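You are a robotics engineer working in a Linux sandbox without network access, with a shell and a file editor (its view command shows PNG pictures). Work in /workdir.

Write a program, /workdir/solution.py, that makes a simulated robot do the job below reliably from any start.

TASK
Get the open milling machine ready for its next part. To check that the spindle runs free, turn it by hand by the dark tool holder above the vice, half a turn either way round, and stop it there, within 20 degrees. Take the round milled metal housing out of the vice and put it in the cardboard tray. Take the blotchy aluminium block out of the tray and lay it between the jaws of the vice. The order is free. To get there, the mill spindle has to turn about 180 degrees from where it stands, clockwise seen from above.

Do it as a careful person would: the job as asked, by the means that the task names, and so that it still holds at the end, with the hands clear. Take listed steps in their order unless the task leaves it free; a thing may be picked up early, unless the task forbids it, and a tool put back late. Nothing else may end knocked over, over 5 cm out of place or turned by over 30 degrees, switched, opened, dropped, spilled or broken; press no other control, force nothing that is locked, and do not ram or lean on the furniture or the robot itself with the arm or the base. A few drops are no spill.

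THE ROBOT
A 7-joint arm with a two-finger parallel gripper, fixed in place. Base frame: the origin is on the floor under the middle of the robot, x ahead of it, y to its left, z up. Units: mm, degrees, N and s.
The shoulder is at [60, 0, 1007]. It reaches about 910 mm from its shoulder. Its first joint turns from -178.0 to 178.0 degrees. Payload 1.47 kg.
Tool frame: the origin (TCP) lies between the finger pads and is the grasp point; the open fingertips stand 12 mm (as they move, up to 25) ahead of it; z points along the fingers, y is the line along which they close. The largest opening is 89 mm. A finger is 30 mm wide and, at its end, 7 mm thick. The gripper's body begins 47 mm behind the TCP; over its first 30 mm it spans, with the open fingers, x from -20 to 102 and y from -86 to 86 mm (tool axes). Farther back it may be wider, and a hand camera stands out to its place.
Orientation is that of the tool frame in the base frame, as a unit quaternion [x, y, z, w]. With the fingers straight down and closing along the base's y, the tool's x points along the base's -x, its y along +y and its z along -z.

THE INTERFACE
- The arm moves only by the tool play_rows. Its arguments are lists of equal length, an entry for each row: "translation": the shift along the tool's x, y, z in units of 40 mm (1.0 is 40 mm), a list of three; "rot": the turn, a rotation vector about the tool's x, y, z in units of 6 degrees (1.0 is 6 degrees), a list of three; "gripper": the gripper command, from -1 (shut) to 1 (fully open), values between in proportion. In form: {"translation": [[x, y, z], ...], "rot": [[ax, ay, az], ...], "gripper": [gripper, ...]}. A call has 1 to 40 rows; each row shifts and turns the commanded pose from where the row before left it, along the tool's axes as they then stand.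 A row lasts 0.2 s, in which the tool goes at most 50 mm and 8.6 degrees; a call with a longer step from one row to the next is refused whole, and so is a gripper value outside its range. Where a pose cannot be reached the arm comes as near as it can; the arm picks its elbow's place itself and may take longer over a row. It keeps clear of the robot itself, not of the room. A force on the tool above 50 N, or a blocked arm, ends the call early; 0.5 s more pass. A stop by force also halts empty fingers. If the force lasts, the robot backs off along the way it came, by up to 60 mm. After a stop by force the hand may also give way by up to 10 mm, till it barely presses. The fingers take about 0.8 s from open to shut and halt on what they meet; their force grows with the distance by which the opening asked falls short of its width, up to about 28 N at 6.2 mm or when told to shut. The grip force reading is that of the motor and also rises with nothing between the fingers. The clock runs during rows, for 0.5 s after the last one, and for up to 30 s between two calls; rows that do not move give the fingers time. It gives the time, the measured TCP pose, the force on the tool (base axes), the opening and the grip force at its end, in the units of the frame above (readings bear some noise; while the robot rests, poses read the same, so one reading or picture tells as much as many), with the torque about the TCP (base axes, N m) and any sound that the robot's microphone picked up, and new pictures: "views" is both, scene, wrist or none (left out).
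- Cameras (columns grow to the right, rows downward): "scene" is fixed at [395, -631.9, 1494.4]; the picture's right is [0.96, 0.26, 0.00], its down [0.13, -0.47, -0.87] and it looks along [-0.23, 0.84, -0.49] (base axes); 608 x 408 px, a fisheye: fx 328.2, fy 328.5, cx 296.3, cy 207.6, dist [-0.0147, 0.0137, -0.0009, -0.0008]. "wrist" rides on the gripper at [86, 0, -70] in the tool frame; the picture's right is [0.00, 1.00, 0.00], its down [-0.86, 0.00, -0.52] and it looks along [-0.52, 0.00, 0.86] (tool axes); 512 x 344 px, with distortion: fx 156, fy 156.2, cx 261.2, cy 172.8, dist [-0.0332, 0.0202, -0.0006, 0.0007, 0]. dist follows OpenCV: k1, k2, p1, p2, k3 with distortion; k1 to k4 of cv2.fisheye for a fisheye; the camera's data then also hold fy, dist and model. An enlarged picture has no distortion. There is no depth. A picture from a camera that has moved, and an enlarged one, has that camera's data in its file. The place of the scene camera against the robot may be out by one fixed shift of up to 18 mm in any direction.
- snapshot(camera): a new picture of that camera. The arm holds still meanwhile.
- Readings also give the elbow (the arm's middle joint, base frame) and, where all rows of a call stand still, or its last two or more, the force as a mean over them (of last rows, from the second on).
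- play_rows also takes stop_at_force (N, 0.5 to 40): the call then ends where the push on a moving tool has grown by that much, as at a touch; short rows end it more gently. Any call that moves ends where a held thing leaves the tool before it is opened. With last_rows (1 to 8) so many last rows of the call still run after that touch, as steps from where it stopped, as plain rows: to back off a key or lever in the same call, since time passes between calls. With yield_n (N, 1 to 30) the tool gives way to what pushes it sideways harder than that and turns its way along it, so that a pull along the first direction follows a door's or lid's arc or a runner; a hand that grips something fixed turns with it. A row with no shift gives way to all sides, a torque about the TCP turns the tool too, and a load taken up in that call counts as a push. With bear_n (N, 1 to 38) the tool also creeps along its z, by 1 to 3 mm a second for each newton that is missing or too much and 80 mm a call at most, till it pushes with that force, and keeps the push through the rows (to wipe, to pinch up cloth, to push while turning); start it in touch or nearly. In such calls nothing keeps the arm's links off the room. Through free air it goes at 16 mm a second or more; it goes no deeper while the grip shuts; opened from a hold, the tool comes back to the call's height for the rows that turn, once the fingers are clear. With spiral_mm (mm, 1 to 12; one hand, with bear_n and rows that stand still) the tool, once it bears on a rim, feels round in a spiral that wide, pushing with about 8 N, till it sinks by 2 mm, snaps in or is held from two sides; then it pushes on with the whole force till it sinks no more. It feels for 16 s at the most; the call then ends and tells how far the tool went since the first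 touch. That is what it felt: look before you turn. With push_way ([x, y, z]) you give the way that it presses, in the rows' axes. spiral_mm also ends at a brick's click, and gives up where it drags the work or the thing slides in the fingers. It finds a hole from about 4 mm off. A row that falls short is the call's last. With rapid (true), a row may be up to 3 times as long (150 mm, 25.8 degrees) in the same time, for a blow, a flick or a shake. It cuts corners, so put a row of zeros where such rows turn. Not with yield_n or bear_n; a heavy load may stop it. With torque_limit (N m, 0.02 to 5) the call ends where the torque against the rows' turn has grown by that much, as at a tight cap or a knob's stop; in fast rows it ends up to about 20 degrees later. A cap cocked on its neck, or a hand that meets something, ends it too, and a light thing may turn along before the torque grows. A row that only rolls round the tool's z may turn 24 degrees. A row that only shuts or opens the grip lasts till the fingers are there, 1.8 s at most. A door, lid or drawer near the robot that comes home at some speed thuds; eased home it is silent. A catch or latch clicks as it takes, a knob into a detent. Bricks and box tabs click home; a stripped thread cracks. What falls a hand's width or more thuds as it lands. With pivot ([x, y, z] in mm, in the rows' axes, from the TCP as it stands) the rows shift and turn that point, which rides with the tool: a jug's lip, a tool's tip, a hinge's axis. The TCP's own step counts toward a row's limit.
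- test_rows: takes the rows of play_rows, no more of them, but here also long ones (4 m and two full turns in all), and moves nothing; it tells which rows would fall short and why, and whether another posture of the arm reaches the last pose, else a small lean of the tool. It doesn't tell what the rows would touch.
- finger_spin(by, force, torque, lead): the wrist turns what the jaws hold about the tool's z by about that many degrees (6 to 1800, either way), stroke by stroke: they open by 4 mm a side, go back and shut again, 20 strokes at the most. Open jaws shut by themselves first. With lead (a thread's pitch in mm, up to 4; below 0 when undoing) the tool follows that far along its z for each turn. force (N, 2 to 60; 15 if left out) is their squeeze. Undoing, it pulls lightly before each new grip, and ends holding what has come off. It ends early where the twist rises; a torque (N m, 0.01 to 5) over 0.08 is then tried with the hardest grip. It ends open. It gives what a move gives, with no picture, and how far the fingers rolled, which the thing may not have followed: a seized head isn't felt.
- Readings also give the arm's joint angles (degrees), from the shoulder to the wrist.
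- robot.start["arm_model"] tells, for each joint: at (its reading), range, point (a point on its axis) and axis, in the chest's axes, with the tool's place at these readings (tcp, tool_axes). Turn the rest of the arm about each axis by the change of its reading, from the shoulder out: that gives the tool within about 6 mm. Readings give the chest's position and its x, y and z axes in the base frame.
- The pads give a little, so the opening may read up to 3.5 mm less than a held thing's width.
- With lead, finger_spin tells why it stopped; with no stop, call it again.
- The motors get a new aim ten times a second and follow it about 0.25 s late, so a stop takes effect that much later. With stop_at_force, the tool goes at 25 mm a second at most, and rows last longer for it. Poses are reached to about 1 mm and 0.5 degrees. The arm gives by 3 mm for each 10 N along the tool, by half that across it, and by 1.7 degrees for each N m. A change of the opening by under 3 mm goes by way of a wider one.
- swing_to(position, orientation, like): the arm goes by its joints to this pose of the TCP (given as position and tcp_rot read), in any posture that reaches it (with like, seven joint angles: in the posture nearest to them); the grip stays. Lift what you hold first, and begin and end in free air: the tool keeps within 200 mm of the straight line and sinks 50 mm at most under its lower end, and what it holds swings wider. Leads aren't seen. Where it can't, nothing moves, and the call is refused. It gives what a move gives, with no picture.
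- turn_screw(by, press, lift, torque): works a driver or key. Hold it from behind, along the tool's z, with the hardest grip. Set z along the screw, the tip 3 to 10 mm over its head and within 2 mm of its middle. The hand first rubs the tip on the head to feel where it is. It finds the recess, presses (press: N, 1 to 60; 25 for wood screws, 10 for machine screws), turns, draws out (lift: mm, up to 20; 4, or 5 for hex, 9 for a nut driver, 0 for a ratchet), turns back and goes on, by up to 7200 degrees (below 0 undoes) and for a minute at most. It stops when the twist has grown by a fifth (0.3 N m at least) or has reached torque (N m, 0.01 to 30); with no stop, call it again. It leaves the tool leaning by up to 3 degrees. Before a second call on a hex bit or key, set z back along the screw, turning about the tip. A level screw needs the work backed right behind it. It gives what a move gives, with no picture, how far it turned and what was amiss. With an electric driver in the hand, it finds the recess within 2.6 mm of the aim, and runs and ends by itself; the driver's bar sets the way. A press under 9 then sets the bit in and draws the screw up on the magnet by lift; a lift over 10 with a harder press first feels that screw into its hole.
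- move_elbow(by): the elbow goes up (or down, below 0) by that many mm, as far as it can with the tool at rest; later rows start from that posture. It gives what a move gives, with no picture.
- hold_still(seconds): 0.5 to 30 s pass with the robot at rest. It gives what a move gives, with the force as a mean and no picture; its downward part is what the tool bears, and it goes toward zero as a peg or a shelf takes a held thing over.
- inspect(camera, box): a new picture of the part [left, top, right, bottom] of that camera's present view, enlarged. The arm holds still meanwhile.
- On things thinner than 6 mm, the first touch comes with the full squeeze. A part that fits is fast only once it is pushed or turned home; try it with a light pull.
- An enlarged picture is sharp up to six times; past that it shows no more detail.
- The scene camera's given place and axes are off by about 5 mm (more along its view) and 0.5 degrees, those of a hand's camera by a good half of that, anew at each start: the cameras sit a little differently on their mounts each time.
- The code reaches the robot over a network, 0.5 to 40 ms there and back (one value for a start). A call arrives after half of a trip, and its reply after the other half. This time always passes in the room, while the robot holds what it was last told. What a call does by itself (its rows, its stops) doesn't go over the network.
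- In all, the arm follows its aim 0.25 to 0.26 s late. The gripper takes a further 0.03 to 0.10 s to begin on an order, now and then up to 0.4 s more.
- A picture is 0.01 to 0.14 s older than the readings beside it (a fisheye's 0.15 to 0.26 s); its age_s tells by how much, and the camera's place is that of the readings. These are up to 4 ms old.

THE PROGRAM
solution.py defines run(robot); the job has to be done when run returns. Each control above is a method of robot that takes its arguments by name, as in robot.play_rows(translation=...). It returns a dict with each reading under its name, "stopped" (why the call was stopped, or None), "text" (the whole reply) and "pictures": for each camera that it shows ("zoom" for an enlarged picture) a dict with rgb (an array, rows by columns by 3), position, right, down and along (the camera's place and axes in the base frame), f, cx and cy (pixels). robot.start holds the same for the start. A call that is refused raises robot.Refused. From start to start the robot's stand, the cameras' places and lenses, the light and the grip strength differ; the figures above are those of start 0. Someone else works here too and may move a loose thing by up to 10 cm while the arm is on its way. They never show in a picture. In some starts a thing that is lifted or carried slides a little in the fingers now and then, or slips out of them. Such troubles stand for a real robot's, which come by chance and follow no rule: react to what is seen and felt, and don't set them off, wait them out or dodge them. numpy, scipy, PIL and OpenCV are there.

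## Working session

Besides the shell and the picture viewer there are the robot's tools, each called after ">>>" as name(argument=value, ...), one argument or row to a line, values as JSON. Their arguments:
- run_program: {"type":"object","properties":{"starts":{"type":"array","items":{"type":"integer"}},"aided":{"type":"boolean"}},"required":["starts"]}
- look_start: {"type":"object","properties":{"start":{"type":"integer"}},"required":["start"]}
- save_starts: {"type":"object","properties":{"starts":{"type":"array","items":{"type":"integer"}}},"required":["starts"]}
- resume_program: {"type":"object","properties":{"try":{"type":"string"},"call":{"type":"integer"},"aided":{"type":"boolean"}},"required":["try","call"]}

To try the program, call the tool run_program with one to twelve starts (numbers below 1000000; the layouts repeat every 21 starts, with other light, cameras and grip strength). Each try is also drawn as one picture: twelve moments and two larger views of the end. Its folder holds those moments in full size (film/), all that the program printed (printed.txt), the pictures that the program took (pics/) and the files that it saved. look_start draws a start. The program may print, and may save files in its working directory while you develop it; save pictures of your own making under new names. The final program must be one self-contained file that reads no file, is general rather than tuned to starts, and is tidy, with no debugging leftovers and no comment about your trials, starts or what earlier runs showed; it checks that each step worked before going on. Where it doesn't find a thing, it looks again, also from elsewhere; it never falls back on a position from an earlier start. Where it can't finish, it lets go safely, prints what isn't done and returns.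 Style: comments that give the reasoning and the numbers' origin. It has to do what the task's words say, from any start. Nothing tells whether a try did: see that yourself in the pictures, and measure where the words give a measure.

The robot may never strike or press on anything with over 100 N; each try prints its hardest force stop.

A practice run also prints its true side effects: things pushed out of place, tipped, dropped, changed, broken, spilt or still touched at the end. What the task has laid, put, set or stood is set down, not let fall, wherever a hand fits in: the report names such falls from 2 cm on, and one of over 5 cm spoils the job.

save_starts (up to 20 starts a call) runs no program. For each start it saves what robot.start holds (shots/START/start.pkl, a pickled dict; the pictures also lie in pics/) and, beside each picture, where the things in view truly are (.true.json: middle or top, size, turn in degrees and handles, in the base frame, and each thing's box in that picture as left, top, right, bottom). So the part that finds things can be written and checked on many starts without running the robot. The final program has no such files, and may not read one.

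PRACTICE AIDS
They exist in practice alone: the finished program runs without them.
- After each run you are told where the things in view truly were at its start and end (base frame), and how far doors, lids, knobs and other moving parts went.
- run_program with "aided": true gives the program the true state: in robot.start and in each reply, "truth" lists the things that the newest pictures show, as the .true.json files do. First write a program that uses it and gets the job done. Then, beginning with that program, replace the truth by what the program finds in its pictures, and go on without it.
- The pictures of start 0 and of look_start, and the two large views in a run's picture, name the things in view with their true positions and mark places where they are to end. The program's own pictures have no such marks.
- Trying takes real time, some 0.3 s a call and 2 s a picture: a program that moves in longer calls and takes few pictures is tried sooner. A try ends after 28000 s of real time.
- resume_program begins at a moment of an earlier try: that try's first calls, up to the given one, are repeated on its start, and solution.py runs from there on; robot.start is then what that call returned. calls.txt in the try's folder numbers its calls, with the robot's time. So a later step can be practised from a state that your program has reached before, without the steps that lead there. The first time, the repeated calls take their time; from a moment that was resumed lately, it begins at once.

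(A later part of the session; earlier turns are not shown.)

```bash
cd /workdir; ls; wc -l src/*; cat src/a_head.py src/c_parts.py
```

```text
build.sh
cell.py
core.py
dev1.py
dv.py
e1.py
e2.py
e3.py
e4.py
e5.py
e6.py
geo.py
kin.py
lib.py
m.png
m_scene0.png
m_scene1.png
m_wrist0.png
m_wrist1.png
mk.sh
mont.py
off.py
pics
runs
shots
solution.py
src
start0
summ.py
summ2.py
t1.py
t10.py
t11.py
t12.py
t13.py
t14.py
t15.py
t16.py
t17.py
t18.py
t19.py
t2.py
t20.py
t21.py
t22.py
t23.py
t24.py
t25.py
t26.py
t27.py
t3.py
t4.py
t5.py
t6.py
t7.py
t8.py
t9.py
v1.py
v2.py
v3.py
  197 src/a_head.py
  129 src/b_vice.py
  146 src/c_parts.py
  104 src/d_other.py
  135 src/e_arm.py
  504 src/f_job.py
   24 src/g_run.py
 1239 total
"""Get the milling machine ready: turn the spindle, unload the vice, load it.

Everything is found with the hand camera.  Lengths are in mm and angles in
degrees, in the base frame unless said otherwise.  The sizes below describe the
things themselves and serve to recognise them; no place is assumed.
"""
from contextlib import suppress
from dataclasses import dataclass
from itertools import combinations, product

import cv2
import numpy as np
from scipy import fft, ndimage
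from scipy.optimize import least_squares
from scipy.spatial.transform import Rotation

UP = np.array([0.0, 0.0, 1.0])

# The vice, in its own frame: origin on the bed midway between the jaws, first
# axis from the fixed jaw to the moving one, second axis to the left.
JAW_GAP, JAW_WIDTH, JAW_HEIGHT = 70.0, 100.0, 10.0
FIXED_JAW_DEPTH, MOVING_JAW_DEPTH = 36.0, 42.0
SCREW_SPACING, SCREW_RADIUS = 60.0, 4.5     # two dark hex sockets in the fixed jaw
SCREW_SETBACK = 52.0                        # from the middle of the gap
WORK_HEIGHTS = (820.0, 1060.0)              # range in which a work surface is sought

TRAY_WIDTH, TRAY_DEPTH = 200.0, 49.0       # inside
CUTTER_RADIUS, FLUTES, FLUTE_LEAD = 5.0, 3, 54.4    # a 30 degree helix advances 54.4 mm a turn
NUT_RADIUS, NUT_GRIP_HEIGHT = 20.0, 15.0    # the tool holder's lowest ring, 25 mm high
FAINT_EDGE = 0.05                           # an edge changes the brightness by 5 % a mm or more


class Trouble(Exception):
    """A step that cannot be completed."""


class Slipped(Trouble):
    """The part has left the fingers."""


# ---------------------------------------------------------------- geometry

def heading(azimuth):
    """Level unit vector that points towards an azimuth."""
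    a = np.radians(azimuth)
    return np.array([np.cos(a), np.sin(a), 0.0])


def azimuth_of(vector):
    return float(np.degrees(np.arctan2(vector[1], vector[0])))


def wrap(angle, period=360.0):
    return (angle + period / 2) % period - period / 2


def turn(rotation_vector):
    """Rotation matrix of a rotation vector in degrees."""
    return Rotation.from_rotvec(rotation_vector, degrees=True).as_matrix()


def turn_between(first, second):
    """Rotation vector (degrees, in the first frame's axes) from one frame to another."""
    return Rotation.from_matrix(first.T @ second).as_rotvec(degrees=True)


def pointing(azimuth, lean):
    """Tool axes: fingers leaning from straight down towards an azimuth, camera on top."""
    c, s = np.cos(np.radians(lean)), np.sin(np.radians(lean))
    x, z = heading(azimuth) * c + UP * s, heading(azimuth) * s - UP * c
    return np.column_stack([x, np.cross(z, x), z])


@dataclass
class Frame:
    """A place with a set of axes."""
    origin: np.ndarray
    axes: np.ndarray

    @classmethod
    def level(cls, origin, azimuth):
        return cls(np.array(origin, float), turn(UP * azimuth))

    @property
    def azimuth(self):
        return azimuth_of(self.axes[:, 0])

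    def at(self, *local):
        """Base coordinates of one point given as x, y, z or of an array of points."""
        local = np.asarray(local if len(local) == 3 else local[0], float)
        return self.origin + local @ self.axes.T

    def local(self, points):
        return (np.asarray(points, float) - self.origin) @ self.axes

    def relative(self, other):
        """Another frame as this one sees it."""
        return Frame(self.local(other.origin), self.axes.T @ other.axes)

    def moved(self, shift):
        return Frame(self.origin + shift, self.axes)

    def at_height(self, height):
        return self.moved(UP * (height - self.origin[2]))

    def swung(self, centre, angle):
        """The frame turned about the upright line through a point."""
        return Frame(centre + turn(UP * angle) @ (self.origin - centre), turn(UP * angle) @ self.axes)


# ---------------------------------------------------------------- pictures

class View:
    """A picture with its camera, corrected by the mount's error (shift, then turn)."""

    def __init__(self, picture, mount_error=np.zeros(6)):
        self.picture = picture
        self.rgb = picture["rgb"]
        axes = np.column_stack([picture[name] for name in ("right", "down", "along")])
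        self.position = np.asarray(picture["position"], float) + axes @ mount_error[:3]
        self.axes = axes @ turn(mount_error[3:])
        self.focal = np.array([picture["f"], picture.get("fy", picture["f"])])
        self.centre = np.array([picture["cx"], picture["cy"]])
        self.dist = np.asarray(picture.get("dist", np.zeros(5)), float)

    def project(self, points):
        """Pixels of points; those over 70 degrees off the axis land outside the picture."""
        local = (np.asarray(points, float) - self.position) @ self.axes
        seen = local[..., 2] > 0.34 * np.linalg.norm(local, axis=-1)
        x, y = (local[..., i] / np.where(seen, local[..., 2], np.inf) for i in (0, 1))
        k1, k2, p1, p2, k3 = self.dist
        r2 = x * x + y * y
        radial = 1 + r2 * (k1 + r2 * (k2 + r2 * k3))
        bent = np.stack([x * radial + 2 * p1 * x * y + p2 * (r2 + 2 * x * x),
                         y * radial + 2 * p2 * x * y + p1 * (r2 + 2 * y * y)], -1)
        return np.where(seen[..., None], bent * self.focal + self.centre, -1e4)

    def ray(self, pixel):
        ideal = (np.asarray(pixel, float) - self.centre) / self.focal
        x, y = cv2.undistortPoints(ideal.reshape(1, 1, 2), np.eye(3), self.dist).ravel()
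        way = self.axes @ [x, y, 1.0]
        return way / np.linalg.norm(way)

    def on_level(self, way, height):
        """Where a line of sight meets the level plane at a height."""
        return self.position + way * (height - self.position[2]) / way[2]

    def sample(self, points, image=None):
        """Values of an image (the picture by default) at a 2-D array of points; NaN outside."""
        image = np.asarray(self.rgb if image is None else image, np.float32)
        pixels = self.project(points).astype(np.float32)
        values = cv2.remap(image, pixels, None, cv2.INTER_LINEAR, borderMode=cv2.BORDER_REPLICATE)
        size = np.array(image.shape[1::-1])
        values[((pixels < 0) | (pixels > size - 1)).any(-1)] = np.nan
        return values

    def log_colours(self):
        """Logarithms of the colours, in which a contrast is the same in any light."""
        return np.log(self.rgb.astype(np.float32) + 12.0)

    def shade(self):
        return self.log_colours().mean(2)

    def tints(self):
        """Log of red and of green over blue.  Most of the room is grey, so the median is the colour cast."""
        colours = cv2.GaussianBlur(self.log_colours(), (0, 0), 1.0)
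        tints = colours[..., :2] - colours[..., 2:]
        return tints - np.median(tints, (0, 1))


class Plan:
    """A square patch of a plane, on which pictures are rectified to true scale."""

    def __init__(self, frame, half, step):
        self.frame, self.step = frame, step
        self.middle = int(half / step)
        ticks = np.arange(-self.middle, self.middle + 1) * step
        x, y = np.meshgrid(ticks, ticks)
        self.points = frame.at(np.stack([x, y, np.zeros_like(x)], -1))

    def place(self, column, row):
        return self.frame.at((column - self.middle) * self.step, (row - self.middle) * self.step, 0)


def shifted(image, dx, dy):
    """The image's values at an offset from each pixel."""
    move = np.float32([[1, 0, -dx], [0, 1, -dy]])
    return cv2.warpAffine(image, move, image.shape[::-1], borderMode=cv2.BORDER_REPLICATE)


def peaks(score, least, spacing, most):
    """Columns, rows and values of the best local maxima."""
    score = np.nan_to_num(score, nan=-np.inf)
    top = (score >= ndimage.maximum_filter(score, spacing)) & (score > least)
    found = sorted(zip(score[top], *np.nonzero(top)), reverse=True)[:most]
    return [(column, row, value) for value, row, column in found]



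# ---------------------------------------------------------------- the loose parts

def arc(centre, radius, gap=0.0, depth=0.0):
    """Points and normals on a circle about a place on the first axis; the gap is where lug and cup join."""
    count = int(np.radians(360 - gap) * radius / 2.5)
    angles = gap / 2 + (360 - gap) * (np.arange(count) + 0.5) / count + (180 if centre else 0)
    normals = np.array([heading(a) for a in angles])
    return np.hstack([np.array([centre, 0, -depth]) + radius * normals, normals])


def sides(half_length, half_width, start, end):
    """Points and normals on a rectangle's sides, from start to end mm beyond each corner."""
    rows = []
    for azimuth, distance, half in zip((0, 90, 180, 270), (half_length, half_width) * 2,
                                       (half_width, half_length) * 2):
        for along in np.arange(half + end, max(half + start, 0), -3.0):
            rows += [np.r_[distance * heading(azimuth) + along * heading(azimuth + way), heading(azimuth)]
                     for way in (90, -90)]
    return np.array(rows)


@dataclass
class Part:
    """A flat part, in a frame whose origin is the middle of its top face."""
    name: str
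    height: float
    edges: np.ndarray       # a row of place and normal for each point where an edge shows from above
    blanks: np.ndarray      # the same for points where none should: this rules out chance lines
    symmetry: int           # the least turn that leaves the outline the same
    least_fit: float        # a fit below this is taken for chance
    grip_step: int          # the hand may come from every so many degrees round the part
    grip_width: float       # the width across which it is best held

    @property
    def underside(self):
        return self.edges[:, :3] * [1, 1, 0] - UP * self.height


# The housing is a cup, 50 mm across, with a bore in its floor and a pierced lug on its side.
# Inside it all edges run round the bore.
HOUSING = Part("housing", 17.0,
               np.vstack([arc(0, 25.2, gap=30), arc(0, 4.9, depth=8.0), arc(34, 7.1, gap=90), arc(34, 4.4)]),
               np.array([np.r_[r * heading(a), heading(a + 90)] for r in range(6, 25, 2) for a in range(r, 360, 20)]),
               symmetry=360, least_fit=0.68, grip_step=10, grip_width=50.4)
# The block is 64 by 56 mm; its top is plain and its edges end at its corners.
BLOCK = Part("block", 19.0, sides(32, 28, -40, -2),
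             np.vstack([sides(32, 28, 3, 12)] + [sides(32 - d, 28 - d, -40, 0)[::3] for d in range(4, 24, 3)]),
             symmetry=180, least_fit=0.8, grip_step=90, grip_width=64.0)


def flat(vectors):
    """The first two coordinates as complex numbers."""
    return vectors[:, 0] + 1j * vectors[:, 1]


def edge_field(view, plan):
    """Edges on a plan as complex numbers: the angle is twice the normal's, the size tends to 1."""
    colours = cv2.GaussianBlur(view.sample(plan.points, view.log_colours()), (0, 0), 0.8 / plan.step)
    down, right = np.gradient(colours, plan.step, axis=(0, 1))
    squares = np.nan_to_num(right + 1j * down) ** 2
    return (squares.mean(2) / (np.abs(squares).mean(2) + FAINT_EDGE ** 2)).astype(np.complex64)


def outline_guesses(view, part, near, half, height_range):
    """Level frames at which a part's outline runs along edges of the picture, the best first."""
    plan = Plan(Frame.level(near, 0), half + 50, 1.0)
    field = edge_field(view, plan)
    spectrum = fft.fft2(field, [fft.next_fast_len(len(field))] * 2)
    marks = np.vstack([part.edges, part.blanks])
    weights = np.r_[np.full(len(part.edges), 1 / len(part.edges)),
                    np.full(len(part.blanks), -0.5 / len(part.blanks))]
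    inner = np.linalg.norm(plan.points - near, axis=-1) <= half

    # On the plan, a part that lies nearer to the camera looks larger.  Steps of 3 % in size and
    # 4 degrees in turn keep the outline within the 1 mm or so over which an edge is spread.
    low, high = np.log((view.position[2] - near[2]) / (view.position[2] - np.array(height_range)))
    azimuths, guesses = np.arange(0, part.symmetry, 4), []
    for scale in np.exp(np.linspace(low, high, 2 + int((high - low) / 0.03))):
        matches = []
        for spin in np.exp(1j * np.radians(azimuths)):
            cells = np.round(flat(marks) * spin * scale / plan.step)
            template = np.zeros_like(spectrum)
            np.add.at(template, (cells.imag.astype(int), cells.real.astype(int)),
                      weights * (flat(marks[:, 3:]) * spin) ** 2)
            matches.append(fft.ifft2(spectrum * fft.fft2(template).conj()).real[:len(field), :len(field)])
        for column, row, value in peaks(np.max(matches, 0) * inner, 0.15, 9, 2):
            origin = view.position + (plan.place(column, row) - view.position) / scale
            azimuth = azimuths[np.argmax([match[row, column] for match in matches])]
            guesses.append((value, Frame.level(origin, azimuth)))
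    return [frame for _, frame in sorted(guesses, key=lambda item: -item[0])]


def fit_outline(view, part, frame, outermost):
    """Draw a part's outline onto the nearest edges; gives its frame and how well it fits (up to 1)."""
    colours = cv2.GaussianBlur(view.log_colours(), (0, 0), 1.0)
    for reach in (3.0, 2.5, 2.0, 1.5, 1.2, 1.0, 1.0):
        offsets = np.linspace(-reach, reach, 25)
        points, normals = frame.at(part.edges[:, :3]), part.edges[:, 3:] @ frame.axes.T
        probes = points[:, None] + offsets[:, None] * normals[:, None]
        slope = np.gradient(view.sample(probes, colours), offsets, axis=1)
        slope = np.nan_to_num(np.sqrt((slope ** 2).mean(2)))
        liking = slope * (1 - 0.5 * (offsets / reach) ** 2)
        if outermost and reach > 1.5:
            crests = slope == ndimage.maximum_filter1d(slope, 3, axis=1, mode="constant", cval=np.inf)
            clear = slope > np.maximum(FAINT_EDGE, 0.4 * slope.max(1, keepdims=True))
            liking = liking + crests * clear * 10 * (offsets + 2 * reach)
        found = np.arange(len(probes)), liking.argmax(1)
        seen = np.clip(slope[found] / FAINT_EDGE - 0.5, 0, 1)

        # Each point belongs in the plane through the camera and the edge found beside it.
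        planes = np.cross(probes[found] - view.position, np.cross(frame.axes[:, 2], normals))
        planes /= np.linalg.norm(planes, axis=1, keepdims=True)
        gaps = ((view.position - points) * planes).sum(1)
        weight = seen / (1 + (2 * gaps / reach) ** 2)
        slopes = np.hstack([planes, np.cross(points - frame.origin, planes)]) * weight[:, None]
        # Tilt shows but weakly from above: lying level counts like an edge 12 mm from the middle.
        levelling = 12.0 * np.cross(frame.axes[:, 2], UP)[:2]
        step = np.linalg.lstsq(np.vstack([slopes, 12.0 * np.eye(6)[3:5], 0.05 * np.eye(6)]),
                               np.r_[gaps * weight, levelling, np.zeros(6)], rcond=None)[0]
        frame = Frame(frame.origin + step[:3], turn(np.degrees(step[3:])) @ frame.axes)

    plan = Plan(frame, 50, 1.0)
    cells = part.blanks[:, 1::-1].T / plan.step + plan.middle
    stray = ndimage.map_coordinates(edge_field(view, plan), cells, order=1) / flat(part.blanks[:, 3:]) ** 2
    return frame, float(np.mean(seen * (np.abs(gaps) < 0.5)) - np.clip(stray.real, 0, 1).mean())


def is_drawing(view, part, frame):
    """The console shows the housing in black lines on white; no real edge is so much darker than both its sides."""
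    points, normals = frame.at(part.edges[:, :3]), part.edges[:, 3:] @ frame.axes.T
    profiles = view.sample(points[:, None] + np.linspace(-5, 5, 21)[:, None] * normals[:, None], view.shade())
    is_drawing.v = np.median(np.nan_to_num(profiles[:, [0, -1]].min(1) - profiles.min(1)))  # DEV
    return np.median(np.nan_to_num(profiles[:, [0, -1]].min(1) - profiles.min(1))) > 0.8


def find_part(view, part, near, half, height_range):
    """The frame of a part whose top is within half a width of a point and in a range of heights."""
    # A rim has two edges close together, so each guess is also fitted to the outermost ones.
    fits = [fit_outline(view, part, guess, outermost)
            for guess in outline_guesses(view, part, near, half, height_range)[:5] for outermost in (False, True)]
    fits = [fit for fit in fits if height_range[0] - 3 < fit[0].origin[2] < height_range[1] + 3]
    frame, quality = max(fits, key=lambda fit: fit[1], default=(None, 0.0))
    find_part.score = quality  # DEV
    return frame if quality > part.least_fit and not is_drawing(view, part, frame) else None
```

```bash
cd /workdir; cat src/e_arm.py src/g_run.py; cat build.sh
```

```text
# ---------------------------------------------------------------- the arm

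FULL_OPENING = 89.0
LEAN = 30.0                 # at this lean the camera looks straight down and the wrist clears the cutter
CAMERA_AHEAD = 39.0         # of the TCP, at that lean
ROW_TIME, ROW_SHIFT, ROW_TURN = 0.2, 40.0, 6.0      # the units of play_rows
# Joints 2 to 6 of two postures in one upright plane: drawn in with the hand hanging, and
# with the hand 370 mm out and leaning.  Both keep the hand low, beneath the spindle's head.
TUCKED, READY = (-50, 0, 130, 0, 100), (-45, 0, 140, 0, 55)


def finger_reach(opening):
    """How far the fingertips stand ahead of the TCP: 12 mm when open, 25 mm when nearly shut."""
    return 25.0 - 13.0 * ((opening - 18.0) / (FULL_OPENING - 18.0)) ** 2


def hand_shape(opening):
    """Points on the hand's surface, in the tool's axes, after the gripper's given sizes."""
    tip = finger_reach(opening)
    fingers = [(x, side * (opening / 2 + thickness), z)
               for z, outer in zip(np.linspace(tip, -47, 12), np.linspace(7, 42, 12))
               for thickness in (0, outer / 2, outer) for x in (-15, -5, 5, 15) for side in (1, -1)]
    body = [(x, y, z) for x in (-20, 40, 102) for y in np.linspace(-86, 86, 9) for z in (-47, -77)]
    wrist = [(*(55 * heading(a)[:2]), z) for a in range(0, 360, 45) for z in range(-100, -340, -30)]
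    return np.array(fingers + body + wrist)


class Arm:
    """Moves the hand along paths, takes its pictures and keeps watch over what it carries."""

    def __init__(self, robot):
        self.robot, self.reading = robot, robot.start
        self.opening, self.carrying = FULL_OPENING, False
        self.chest = Frame(np.array(robot.start["chest position"]), np.array(robot.start["chest axes"]).T)
        self.shoulder = self.chest.at(robot.start["arm_model"]["point"][1])
        self.first_picture, self.mount_error = robot.start["pictures"]["wrist"], np.zeros(6)
        camera = View(self.first_picture)
        self.mount = self.pose.relative(Frame(camera.position, camera.axes))

    @property
    def pose(self):
        axes = Rotation.from_quat(self.reading["tcp_rot"]).as_matrix()
        return Frame(np.array(self.reading["position"], float), axes)

    @property
    def width(self):
        return self.reading["grip_width"]

    def bearing(self, point):
        return azimuth_of(point - self.shoulder)

    def reaches(self, pose):
        """Whether the wrist, 300 mm up the hand, lies within the 635 mm of upper arm and forearm."""
        return 200 < np.linalg.norm(pose.at(0, 0, -300) - self.shoulder) < 625

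    def pose_at(self, joints):
        model = self.robot.start["arm_model"]
        position, axes = np.array(model["tcp"]), np.array(model["tool_axes"]).T
        for i in reversed(range(len(joints))):
            axis, point = np.array(model["axis"][i]), np.array(model["point"][i])
            rotation = turn(axis / np.linalg.norm(axis) * (joints[i] - model["at"][i]))
            position, axes = point + rotation @ (position - point), rotation @ axes
        return Frame(self.chest.at(position), self.chest.axes @ axes)

    def swing(self, bearing, posture, roll=0.0):
        """Go by the joints to a posture, so that the rows that follow begin from a known elbow."""
        joints = np.array([bearing, *posture, roll], float)
        way = [self.pose_at(between) for between in np.linspace(self.reading["joint angles"], joints, 12)]
        heights = [pose.origin[2] for pose in way]
        if max(heights) > max(heights[0], heights[-1]) + 30:
            # Undoing a flipped wrist would sweep the hand up into the spindle: keep to a straight line.
            print('SWING BY ROWS', np.round(self.reading["joint angles"]))  # DEV
            self.move(way[-1])
            return
        self.reading = self.robot.swing_to(position=way[-1].origin.tolist(), like=joints.tolist(),
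                                           orientation=Rotation.from_matrix(way[-1].axes).as_quat().tolist())
        if self.reading["stopped"]:
            raise Trouble(f"a swing was stopped: {self.reading['stopped']}")

    def play(self, rows, **options):
        """Run rows of a shift and a turn each; gives why they were stopped, or None."""
        self.reading = self.robot.play_rows(
            translation=[(shift / ROW_SHIFT).tolist() for shift, _ in rows],
            rot=[(rotation / ROW_TURN).tolist() for _, rotation in rows],
            gripper=[2 * self.opening / FULL_OPENING - 1] * len(rows), **options)
        stopped = self.reading["stopped"]
        if self.carrying and stopped:
            self.reading = self.robot.hold_still(seconds=0.6)      # empty fingers need time to close
        if self.carrying and self.width < 40:                      # either part is 50 mm across or more
            self.carrying = False
            raise Slipped("the part slipped out of the fingers")
        return stopped

    def move(self, *waypoints, speed=200.0, touch=None):
        """Go straight from one frame to the next.  With touch (N), tells whether something was met."""
        options = {"stop_at_force": touch} if touch else {"rapid": speed > 250}
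        turn_speed = 100.0 if speed > 250 else 35.0
        rows, last = [], self.pose
        for goal in waypoints:
            shift, rotation = last.local(goal.origin), turn_between(last.axes, goal.axes)
            seconds = max(np.linalg.norm(shift) / speed, np.linalg.norm(rotation) / turn_speed)
            count = max(1, int(np.ceil(seconds / ROW_TIME)))
            rows += [(shift @ turn(rotation * i / count) / count, rotation / count) for i in range(count)]
            last = goal
        for first in range(0, len(rows), 40):
            stopped = self.play(rows[first:first + 40], **options)
            if stopped and touch:
                return True
            if stopped:
                raise Trouble(f"a move was stopped: {stopped}")
        if np.linalg.norm(self.pose.origin - last.origin) > 10:
            raise Trouble("a move fell short")
        return False

    def grip(self, opening):
        """Set the fingers (0 shuts them with full force) and wait for them; gives their width."""
        self.opening, self.carrying = opening, False
        self.play([(np.zeros(3), np.zeros(3))] * 3)
        return self.width

    def snapshot(self):
        return View(self.robot.snapshot(camera="wrist")["pictures"]["wrist"], self.mount_error)

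    def zoom(self, point, half):
        """An enlarged view that reaches at least half a width round a point."""
        pose, size = self.pose, np.array(self.first_picture["rgb"].shape[1::-1])
        camera = View(dict(self.first_picture, position=pose.at(self.mount.origin),
                           **dict(zip(("right", "down", "along"), (pose.axes @ self.mount.axes).T))))
        depth = max((point - camera.position) @ camera.axes[:, 2], 1.0)
        reach = size * np.clip(half * camera.focal[1] / depth / size[1], 1 / 12, 1 / 2)    # 6 times at most
        middle = np.clip(camera.project(point), reach, size - reach)
        box = [int(edge) for edge in (*(middle - reach), *(middle + reach))]
        return View(self.robot.inspect(camera="wrist", box=box)["pictures"]["zoom"], self.mount_error)


def run(robot):
    job = Job(robot)
    spindle, housing, block = to_do = ["turning the spindle", "putting the housing in the tray",
                                       "laying the block in the vice"]

    def carry_out(name, step):
        try:
            step()
        except (Trouble, robot.Refused) as trouble:
            print(f"Gave up {name}: {trouble}")
            return False
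        if name in to_do:
            to_do.remove(name)
        return True

    if carry_out("finding the vice", lambda: attempt(job.find_bearings, 3)):
        carry_out(spindle, lambda: attempt(job.turn_spindle, 3))
        if carry_out(housing, job.unload):      # the block only goes into an empty vice
            carry_out(block, job.load)
        carry_out("drawing back", job.withdraw)
    print("Not done: " + "; ".join(to_do) if to_do else "The machine is ready.")
    print(job.arm.reading['time'])  # DEV
#!/bin/bash
cd /workdir; cat src/[a-y]_*.py > core.py
```

```bash
cd /workdir; head -c 29000 src/f_job.py
```

```text
# ---------------------------------------------------------------- the job

TRAVEL_HEIGHT = 85.0        # of the TCP over the vice's bed: a part clears the bench's things, the hand the cutter
HALF_TURN = 180.0
# The fingers work the holder between these directions, counted from straight into the machine:
# farther left they meet the coolant nozzle, farther right the wrist runs out of travel.
STROKE_FROM, STROKE_TO = 6.0, -24.0
HOLDER_OPENING = 49.0       # clears the 40 mm nut and still passes the nozzle
# Places (in the vice's frame), directions and leans from which the vice's screws are sighted.
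VICE_VIEWS = (((-60, -40, 70), 45, 30), ((-70, 30, 70), -35, 25), ((-70, 0, 70), 0, 22))


def attempt(step, times):
    """Run a step until it goes through.  A part that has slipped must first be found again."""
    for left in reversed(range(times)):
        try:
            return step()
        except Trouble as trouble:
            if not left or isinstance(trouble, Slipped):
                raise
            print(f"Trying again: {trouble}")


@dataclass
class Grasp:
    pose: Frame
    width: float
    opening: float


class Job:
    def __init__(self, robot):
        self.arm = Arm(robot)
        self.vice = self.nut = self.tray = self.tray_glimpse = None
        self.spot = None        # a free place in the tray
        self.parts = {}         # where each part was last seen lying
        self.taken_at = None    # the tool's pose when it took the part that it holds
        self.in_hand = None     # that part's frame in the tool's axes
        self.set_down = False   # whether that part came down by hand, as against falling
        self.blocked = []       # grasps on the way to which the hand touched something
        self.turned = 0.0       # clockwise

    # ---- finding the vice and the tray

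    def vantages(self):
        """Stay, then roll the camera round the hand, then do the same from a lower place."""
        arm = self.arm
        for lower in (False, True):
            roll = arm.reading["joint angles"][6]
            if lower:
                arm.swing(arm.bearing(arm.pose.origin), TUCKED, roll)
            yield
            step = -np.copysign(70.0, roll)
            while abs(arm.reading["joint angles"][6] + step) < 165:
                arm.move(Frame(arm.pose.origin, arm.pose.axes @ turn(UP * step)))
                yield

    def survey(self):
        """Get a first sight of the vice and the tray, without leaving the free room near the robot."""
        self.vice = None
        for _ in self.vantages():
            view = self.arm.snapshot()
            patches = cardboard_patches(view, np.mean(WORK_HEIGHTS))
            if patches:
                self.tray_glimpse = patches[0].mean(0)
            for near in [] if self.vice else blue_patches(view)[:3]:
                self.vice = recognise_vice(self.arm.zoom(near, 160), near)
                if self.vice:
                    break
            if self.vice and self.tray_glimpse is not None:
                return
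        if not self.vice:
            raise Trouble("the vice was not found")

    def measure_vice(self):
        """Sight the vice from five sides, which also tells how the camera sits on the hand."""
        arm, sightings = self.arm, []

        def sight():
            view = arm.zoom(self.vice.at(-20, 0, JAW_HEIGHT), 80)
            found = track_vice(view, self.vice)
            if found:
                self.vice = found
                sightings.append((view.picture, view.project(screws_of(found))))
            return found

        arm.swing(arm.bearing(arm.pose.origin), TUCKED, arm.reading["joint angles"][6])
        self.get_ready()
        if not sight():
            raise Trouble("the vice was not confirmed from nearer by")
        # A slanting view tells the camera's offset along its own axis from the vice's height.  It
        # straightens the wrist, which flips unless the hand keeps to the arm's own plane.
        bearing = arm.bearing(arm.pose.origin)
        arm.move(Frame(self.vice.origin - 40 * heading(bearing) + 50 * UP, pointing(bearing, 60)))
        sight()
        self.get_ready()
        for place, azimuth, lean in VICE_VIEWS:
            arm.move(Frame(self.vice.at(place), pointing(self.vice.azimuth + azimuth, lean)))
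            sight()
        self.get_ready()
        vice, mount_error, misfit = calibrate(sightings, self.vice)
        print('vice', np.round(vice.origin, 1), round(vice.azimuth, 1), len(sightings), round(misfit, 2))  # DEV
        if len(sightings) < 4 or misfit > 1.0:
            raise Trouble("the sightings of the vice do not agree")
        self.vice, arm.mount_error = vice, mount_error

    def find_bearings(self):
        self.survey()
        self.measure_vice()

    def get_ready(self):
        self.arm.swing(self.arm.bearing(self.vice.origin), READY)

    def look_at_tray(self):
        """Measure the tray from above, where the whole of it shows; gives the view."""
        arm = self.arm
        if self.tray_glimpse is None:
            raise Trouble("the tray was not found")
        for aside in (0, 0, 0, 20, -20, 0):
            azimuth = self.tray.frame.azimuth if self.tray else arm.bearing(self.tray_glimpse)
            above = Frame.level(self.tray_glimpse, azimuth).at(-90, aside, 0)
            self.travel(Frame(above, pointing(azimuth, LEAN)).at_height(self.travel_height + 60))
            view = arm.snapshot()
            tray = find_tray(view, self.vice.origin[2])
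            if tray:
                self.tray, self.tray_glimpse = tray, tray.frame.origin
                # Only from over its middle line do both long walls show up to the rim.
                along, across, _ = tray.frame.local(above)
                if abs(along + 90) < 60 and abs(across) < 30 and abs(wrap(tray.frame.azimuth - azimuth)) < 12:
                    print('tray', np.round(self.vice.local(tray.frame.origin)), round(tray.length))  # DEV
                    return view
            elif patches := cardboard_patches(view, self.vice.origin[2]):
                self.tray_glimpse = patches[0].mean(0)
        raise Trouble("the tray could not be measured")

    # ---- the spindle

    def sight_spindle(self, near, half):
        return sight_cutter(self.arm.zoom(near - UP * 20, half), near)

    def holder_pose(self, azimuth, standoff):
        """The fingers point 20 degrees upward at the nut, so that the camera stays clear of the spindle's nose."""
        return Frame(self.nut - pointing(azimuth, 110)[:, 2] * standoff, pointing(azimuth, 110))

    def rising_poses(self, point):
        """The way up to a point over the vice, in the arm's own plane so that the wrist does not flip."""
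        bearing = self.arm.bearing(point)
        return [Frame(point - heading(bearing) * back - UP * down, pointing(bearing, lean))
                for back, down, lean in ((110, 110, 65), (80, 40, 95))]

    def find_holder(self):
        """Look for the cutter over the vice, then fix its axis from both ends of the stroke."""
        for height in (325, 265, 205):
            near = self.vice.at(0, 0, height)
            self.arm.move(*self.rising_poses(near))
            sightings = [self.sight_spindle(near, 70)]
            if sightings[0]:
                break
        else:
            raise Trouble("the cutter was not found")
        self.nut = nut_centre(sightings, near)
        self.arm.move(self.holder_pose(self.arm.bearing(near), 50))
        for direction in (STROKE_TO, STROKE_FROM):
            self.arm.move(self.holder_pose(self.vice.azimuth + direction, 50))
            sightings.append(self.sight_spindle(self.nut, 45))
            if not sightings[-1]:
                raise Trouble("the cutter was lost from view")
            self.nut = nut_centre(sightings, near)
        print('nut', np.round(self.vice.local(self.nut)))  # DEV

    def swing_round_nut(self, angle):
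        """Turn the hand about the spindle's axis; gives how far it really went."""
        start, count = self.arm.pose, int(abs(angle) / 3.9) + 1
        self.arm.move(*(start.swung(self.nut, angle * (i + 1) / count) for i in range(count)))
        return wrap(azimuth_of(self.arm.pose.axes[:, 1]) - azimuth_of(start.axes[:, 1]))

    def work_holder(self):
        """Turn the nut stroke by stroke.  The hand's own turn is the measure, the flutes are the check."""
        arm, start = self.arm, self.holder_pose(self.vice.azimuth + STROKE_FROM, 14)
        if arm.move(start, touch=10):
            raise Trouble("the fingers touched something beside the tool holder")
        before, seen = self.sight_spindle(self.nut, 35), self.turned
        for _ in range(12):
            if HALF_TURN - self.turned < 4:
                print('turned', round(self.turned), round(seen))  # DEV
                return
            if abs(arm.grip(0) - 2 * NUT_RADIUS) > 4:
                raise Trouble("the fingers did not close on the tool holder")
            stroke = -self.swing_round_nut(-min(STROKE_FROM - STROKE_TO, HALF_TURN - self.turned))
            self.turned += stroke
            arm.grip(HOLDER_OPENING)
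            self.swing_round_nut(stroke)
            after = self.sight_spindle(self.nut, 35)
            seen += wrap(before.turn - after.turn, 360 / FLUTES) if before and after else stroke
            before = after
            if self.turned - seen > 22:     # the flutes are good to 15 degrees: the fingers have slid
                self.turned = seen
        raise Trouble("the spindle does not follow the hand")

    def turn_spindle(self):
        arm = self.arm
        arm.grip(HOLDER_OPENING)
        self.nut = None
        try:
            self.find_holder()
            self.work_holder()
        finally:
            arm.grip(HOLDER_OPENING)
            if self.nut is not None:
                arm.move(self.holder_pose(azimuth_of(arm.pose.axes[:, 2]), 50),
                         self.holder_pose(arm.bearing(self.nut), 50), *self.rising_poses(self.nut)[::-1])
            self.get_ready()

    # ---- getting about

    @property
    def travel_height(self):
        return self.vice.origin[2] + TRAVEL_HEIGHT

    def route(self, start, end):
        """Frames on the way from one to another, about 12 degrees round the shoulder apart."""
        arm = self.arm
        sweep = wrap(arm.bearing(end.origin) - arm.bearing(start.origin))
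        rotation, way = turn_between(start.axes, end.axes), []
        for t in np.linspace(0, 1, int(abs(sweep) / 12) + 2):
            # The chord runs too near the shoulder and the arc about it too near the machine's door.
            chord = (1 - t) * start.origin + t * end.origin
            curve = ((1 - t) * start.swung(arm.shoulder, t * sweep).origin
                     + t * end.swung(arm.shoulder, (t - 1) * sweep).origin)
            way.append(Frame(0.4 * chord + 0.6 * curve, start.axes @ turn(t * rotation)))
        return way

    def travel(self, goal):
        """Go to a pose by way of the travel height."""
        arm = self.arm
        start, end = arm.pose.at_height(self.travel_height), goal.at_height(self.travel_height)
        is_up = arm.pose.origin[2] > self.travel_height - 5
        way = [] if is_up and np.linalg.norm(start.origin - end.origin) < 60 else self.route(start, end)
        arm.move(*way, goal)

    def carry(self, goal):
        """Take a part to a pose in one brisk move: one that fell between machine and bench would be lost."""
        arm = self.arm
        if np.linalg.norm((goal.origin - arm.pose.origin)[:2]) < 60:
            arm.move(arm.pose.at_height(max(goal.origin[2], arm.pose.origin[2])), goal, speed=100.0)
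            return
        # The empty hand has come along this route, so it is free.  Rapid rows cut corners unless they pause.
        way = self.route(arm.pose.at_height(self.travel_height), goal.at_height(self.travel_height))
        arm.move(way[0], *way, way[-1], goal, speed=600.0)

    def obstacles(self, but=None):
        """What the hand must keep off, as a frame and two opposite corners for each box."""
        gap, side = JAW_GAP / 2, JAW_WIDTH / 2
        boxes = [(self.vice, (-gap - FIXED_JAW_DEPTH, -side, 0), (-gap, side, JAW_HEIGHT)),
                 (self.vice, (gap, -side, 0), (gap + MOVING_JAW_DEPTH, side, JAW_HEIGHT)),
                 (self.vice, (-75, -side, -70), (150, side, 0)),        # its body and screw
                 (self.vice, (-40, -78, -70), (55, 78, -45))]           # its clamps
        if self.nut is not None:
            spindle = Frame(self.nut, self.vice.axes)
            boxes += [(spindle, (-8, -8, -58), (8, 8, 0)), (spindle, (-30, -30, -15), (30, 30, 150))]
        if self.tray:
            x, y, z = self.tray.length / 2, TRAY_WIDTH / 2, TRAY_DEPTH
            walls = [((-x, y, -z), (x, y + 40, z)), ((-x, -y - 40, -z), (x, -y, z)),
                     ((x, -y, -z), (x + 40, y, z)), ((-x - 40, -y, -z), (-x, y, z))]
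            boxes += [(self.tray.frame, *wall) for wall in walls]
        for part in (HOUSING, BLOCK):
            if part is not but and part.name in self.parts:
                boxes.append((self.parts[part.name], part.underside.min(0), part.edges[:, :3].max(0)))
        return boxes

    def clearance(self, pose, shape, but=None):
        """The least distance from points on the hand to an obstacle."""
        points = pose.at(shape)
        gaps = [np.maximum(0, np.maximum(low - frame.local(points), frame.local(points) - high))
                for frame, low, high in self.obstacles(but)]
        return np.linalg.norm(gaps, axis=-1).min()

    # ---- finding a part

    def look_down_on(self, point):
        """Bring the camera over a point, or as near to that as the spindle and the arm's reach allow."""
        bearing = self.arm.bearing(point)
        for back in CAMERA_AHEAD + np.arange(0, 200, 20):
            pose = Frame(point - heading(bearing) * back, pointing(bearing, LEAN)).at_height(self.travel_height)
            if self.arm.reaches(pose) and self.clearance(pose, hand_shape(FULL_OPENING)) > 15:
                self.travel(pose)
                return True
        return False

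    def examine(self, part, top, half, spread):
        """A part whose top is near a point (within half a width, and a spread in height), or None."""
        view = self.arm.zoom(top, half + 43)
        found = find_part(view, part, top, half, (top[2] - spread, top[2] + spread))
        return found if found and not self.beyond_tray(found.origin) else None

    def beyond_tray(self, point):
        """Blocks of the same kind are stacked on the far side of the tray, where no part is carried."""
        if not self.tray:
            return False
        across = self.tray.frame.local([point, self.vice.origin])[:, 1]
        return across[0] * np.sign(across[1]) < -TRAY_WIDTH / 2

    def scan(self, part, top, heights):
        """Seek a part in a wide view, and test the best guesses in enlarged ones."""
        view, tested = self.arm.zoom(top, 135), []
        for guess in outline_guesses(view, part, top, 100, heights):
            pixel = view.project(guess.origin)
            if len(tested) < 4 and all(np.linalg.norm(pixel - other) > 10 for other in tested):
                tested.append(pixel)
                found = self.examine(part, guess.origin, 12, 0.08 * (view.position - guess.origin)[2])
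                if found:
                    return found
        return None

    def hiding_places(self, point):
        """Where a part last seen at a point may lie: places, with how far under and over each."""
        if self.tray and self.tray.holds(point):
            self.look_at_tray()
            floor, last = self.tray.frame, self.tray.length / 2 - 80
            for along in (0, -100, 100, -200, 200):
                yield floor.at(np.clip(floor.local(point)[0] + along, -last, last), 0, 0), (-12, 30)
        # A lost part lies under the way that it was carried: from the jaws' tops to the door's sill.
        bed = self.vice.origin[2]
        here = Frame(point, self.vice.axes).at_height(bed).origin
        places = [here, self.vice.at(0, 90, 0), self.vice.at(90, 0, 0), self.vice.at(-90, 0, 0)]
        if self.tray_glimpse is not None:
            way = self.route(self.vice, Frame(self.tray_glimpse, self.vice.axes).at_height(bed))
            places += [frame.origin for frame in way]
        for place in sorted(places, key=lambda place: np.linalg.norm(place - here))[:8]:
            yield place, (-150, 25)

    def search(self, part, point):
        """Find a part at or about a point, looking from several places."""
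        self.parts.pop(part.name, None)
        for place, heights in self.hiding_places(point):
            if self.look_down_on(place):
                top = place + UP * part.height
                found = self.examine(part, top, 35, 12) or self.scan(part, top, top[2] + np.array(heights))
                if found:
                    self.parts[part.name] = found
                    print('found', part.name, np.round(self.vice.local(found.origin)), round(wrap(found.azimuth - self.vice.azimuth)), round(find_part.score, 2))  # DEV
                    return found
        raise Trouble(f"the {part.name} was not found")

    # ---- taking a part

    def grasps(self, part, frame):
        """Ways of taking a part, each with a cost; the best has the fingertips 3 mm over its support."""
        bearing, support = self.arm.bearing(frame.origin), frame.at(part.underside)[:, 2].min()
        for azimuth in frame.azimuth + np.arange(0, 360, part.grip_step):
            if abs(wrap(azimuth - bearing)) > 85:
                continue
            approach = Frame.level(frame.origin, azimuth).at_height(support)
            along, across, _ = approach.local(frame.at(part.edges[:, :3])).T
            across = across[np.abs(along) < 22]                 # what comes between the fingers
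            width, middle = np.ptp(across), (across.min() + across.max()) / 2
            failures = sum(np.linalg.norm(pose.origin - frame.origin) < 40
                           and abs(wrap(pose.azimuth - azimuth)) < 25 for pose in self.blocked)
            cost = abs(wrap(azimuth - bearing)) + 5 * abs(width - part.grip_width) + 200 * failures
            # More lean reaches farther.  The fingers' lowest corners go beside the part's middle: there
            # they hold it deepest, and it has no lever to swing on.
            for more, lift, ahead, margin in product((0, 15), (0, 3, 7), (0, 6, -6, 12), (9.0, 4.5)):
                axes = pointing(azimuth, LEAN + more)
                place = approach.at(ahead, middle, 3 + lift) - axes @ [-15, 0, finger_reach(width)]
                yield (cost + 4 * more + 10 * lift + 6 * abs(ahead) + 8 * (9 - margin),
                       Grasp(Frame(place, axes), width, min(width + 2 * margin, FULL_OPENING)))

    def plan_grasp(self, part, frame):
        """The cheapest grasp for which the hand has room, open and shut; sets the fingers for it."""
        for _, grasp in sorted(self.grasps(part, frame), key=lambda item: item[0]):
            shape = np.vstack([hand_shape(grasp.opening), hand_shape(grasp.width)])
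            if self.arm.reaches(grasp.pose) and self.clearance(grasp.pose, shape, but=part) > 1.5:
                self.arm.opening = grasp.opening
                return grasp
        raise Trouble(f"the fingers have no room round the {part.name}")

    def feel_towards(self, grasp, *waypoints):
        """Go slowly enough to stop at a touch; one that comes early counts against the grasp."""
        arm = self.arm
        if arm.move(*waypoints, touch=8) and np.linalg.norm(arm.pose.origin - waypoints[-1].origin) > 5:
            self.blocked.append(grasp.pose)
            raise Trouble("the hand touched something on its way to the part")

    def pick(self, part, frame):
        arm, grasp = self.arm, self.plan_grasp(part, frame)
        self.feel_towards(grasp, grasp.pose.at_height(self.travel_height), grasp.pose.moved(UP * 40))
        # A last look from close by: it is sharper, and shows if the part has been moved meanwhile.
        frame = self.examine(part, frame.origin, 12, 12)
        if not frame:
            raise Trouble(f"the {part.name} is no longer where it was seen")
        grasp = self.plan_grasp(part, frame)
        self.feel_towards(grasp, grasp.pose.moved(UP * 30), grasp.pose.moved(UP * 2))
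        # The deepest grip is the safest: feel for the support, then rise by 1.5 mm and by as much
        # as the fingertips come down in closing.
        arm.move(grasp.pose.moved(-UP * 14), speed=8.0, touch=3)
        closing = (finger_reach(grasp.width) - finger_reach(grasp.opening)) * grasp.pose.axes[2, 2]
        arm.move(arm.pose.moved(UP * (1.5 - closing)))
        if not part.grip_width - 15 < arm.grip(0) < grasp.width + 4:
            raise Trouble(f"the fingers did not close on the {part.name}")
        print('grasp', np.round(self.vice.local(arm.pose.origin)), round(wrap(arm.pose.azimuth - self.vice.azimuth)), arm.width, round(find_part.score, 2), 'fz', arm.reading['ft_force'][2])  # DEV
        self.taken_at, self.in_hand, arm.carrying = arm.pose, arm.pose.relative(frame), True
        del self.parts[part.name]
        arm.move(arm.pose.moved(UP * 25), speed=70.0)

    # ---- setting a part down

    def resting_pose(self, part, place, azimuth):
        """The tool's pose at which the part rests on a place, as level as the hand can lean."""
        upward = pointing(azimuth, LEAN) @ self.in_hand.axes[:, 2]
        axes = pointing(azimuth, LEAN + np.clip(np.degrees(np.arcsin(upward @ heading(azimuth))), -5, 15))
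        underside = self.in_hand.at(part.underside) @ axes.T
        middle = axes @ self.in_hand.at(0, 0, -part.height)
        return Frame(place - [*middle[:2], underside[:, 2].min()], axes)

    def lower(self, pose, clear):
        """Bring the part to a clear height over a pose, then gently down; gives how much higher it stopped."""
        arm = self.arm
        self.carry(pose.moved(UP * clear))
        if not arm.move(pose.moved(UP * 12), touch=4):
            self.set_down = True            # from here, it is in its place even if it slips
            if not arm.move(pose.moved(-UP * 20), speed=12.0, touch=4):
                raise Trouble("nothing was felt under the part")
        print('touch', round(arm.pose.origin[2] - pose.origin[2], 1))  # DEV
        return arm.pose.origin[2] - pose.origin[2]

    def release(self):
        self.arm.grip(min(self.arm.width + 16, FULL_OPENING))
        self.arm.move(self.arm.pose.moved(UP * 30), speed=100.0)

    def choose_spot(self):
        spot = free_spot(self.look_at_tray(), self.tray)
        if spot is None:
            raise Trouble("there is no free place in the tray")
        self.spot = spot

    def lower_into_tray(self, part):
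        # The way down is felt from over the rim, in case the tray has been moved.  The floor's
        # height is seen to within 8 mm; a touch much higher is on the rim or on the block.
        for _ in range(3):
            if self.lower(self.resting_pose(part, self.spot, self.tray.frame.azimuth), TRAY_DEPTH + 18) < 17:
                return
            self.choose_spot()
        raise Trouble(f"the {part.name} met something above the tray's floor")

    def lower_into_vice(self, part):
        skew = wrap(azimuth_of(pointing(0, LEAN) @ self.in_hand.axes[:, 0]), 90)
        self.lower(self.resting_pose(part, self.vice.origin, self.vice.azimuth - skew), JAW_HEIGHT + 22)

    def lies_in_tray(self, part, frame):
        return (self.tray is not None and self.tray.holds(frame.origin)
                and self.tray.frame.local(frame.origin)[2] < part.height + 14)

    def lies_in_vice(self, part, frame):
        along, across, _ = self.vice.local(frame.at(part.edges[:, :3])).T
        return (np.abs(along).max() < JAW_GAP / 2 + 2 and np.abs(across).max() < JAW_WIDTH / 2 + 2
                and abs(self.vice.local(frame.origin)[2] - part.height) < 0.5 * JAW_HEIGHT)

    def let_go(self):
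        """Empty the hand and lift it clear; a part is set down where it was taken up."""
        arm = self.arm
        if arm.carrying:
            with suppress(Slipped):
                self.lower(self.taken_at, self.travel_height - self.taken_at.origin[2])
        if arm.pose.origin[2] < self.travel_height - 5:
            if arm.opening == 0:
                self.release()
            arm.move(arm.pose.at_height(self.travel_height), speed=100.0)
        arm.grip(FULL_OPENING)

    def transfer(self, part, point, lower_into, in_place):
        """Find a part, move it, and look that it lies right; after a mishap, start from where it then is."""
        arm, self.set_down = self.arm, False
        for tries_left in reversed(range(12)):
            frame = self.search(part, point)
            # A part that fell into its place is taken up and set down properly, while tries are left.
            if in_place(part, frame) and (self.set_down or tries_left < 6):
                return
            point, self.set_down = frame.origin, False
            try:
                self.pick(part, frame)
                lower_into(part)
                self.release()
                point, self.set_down = arm.pose.origin, True
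            except Trouble as trouble:
                print(f"Trying again: {trouble}")
                if isinstance(trouble, Slipped):
                    point = arm.pose.origin
                    print('at', np.round(self.vice.local(point)))  # DEV
            self.let_go()
        raise Trouble(f"the {part.name} could not be moved")

    def unload(self):
        attempt(self.choose_spot, 2)
        self.transfer(HOUSING, self.vice.origin, self.lower_into_tray, self.lies_in_tray)

    def load(self):
        self.transfer(BLOCK, self.tray.frame.origin, self.lower_into_vice, self.lies_in_vice)

    def withdraw(self):
        """End with an empty, open hand, clear of everything."""
        self.let_go()
        self.travel(self.arm.pose_at([self.arm.bearing(self.vice.origin), *READY, 0.0]))
```

```bash
cd /workdir; tail -c +29001 src/f_job.py
```

```text
(no output)
```

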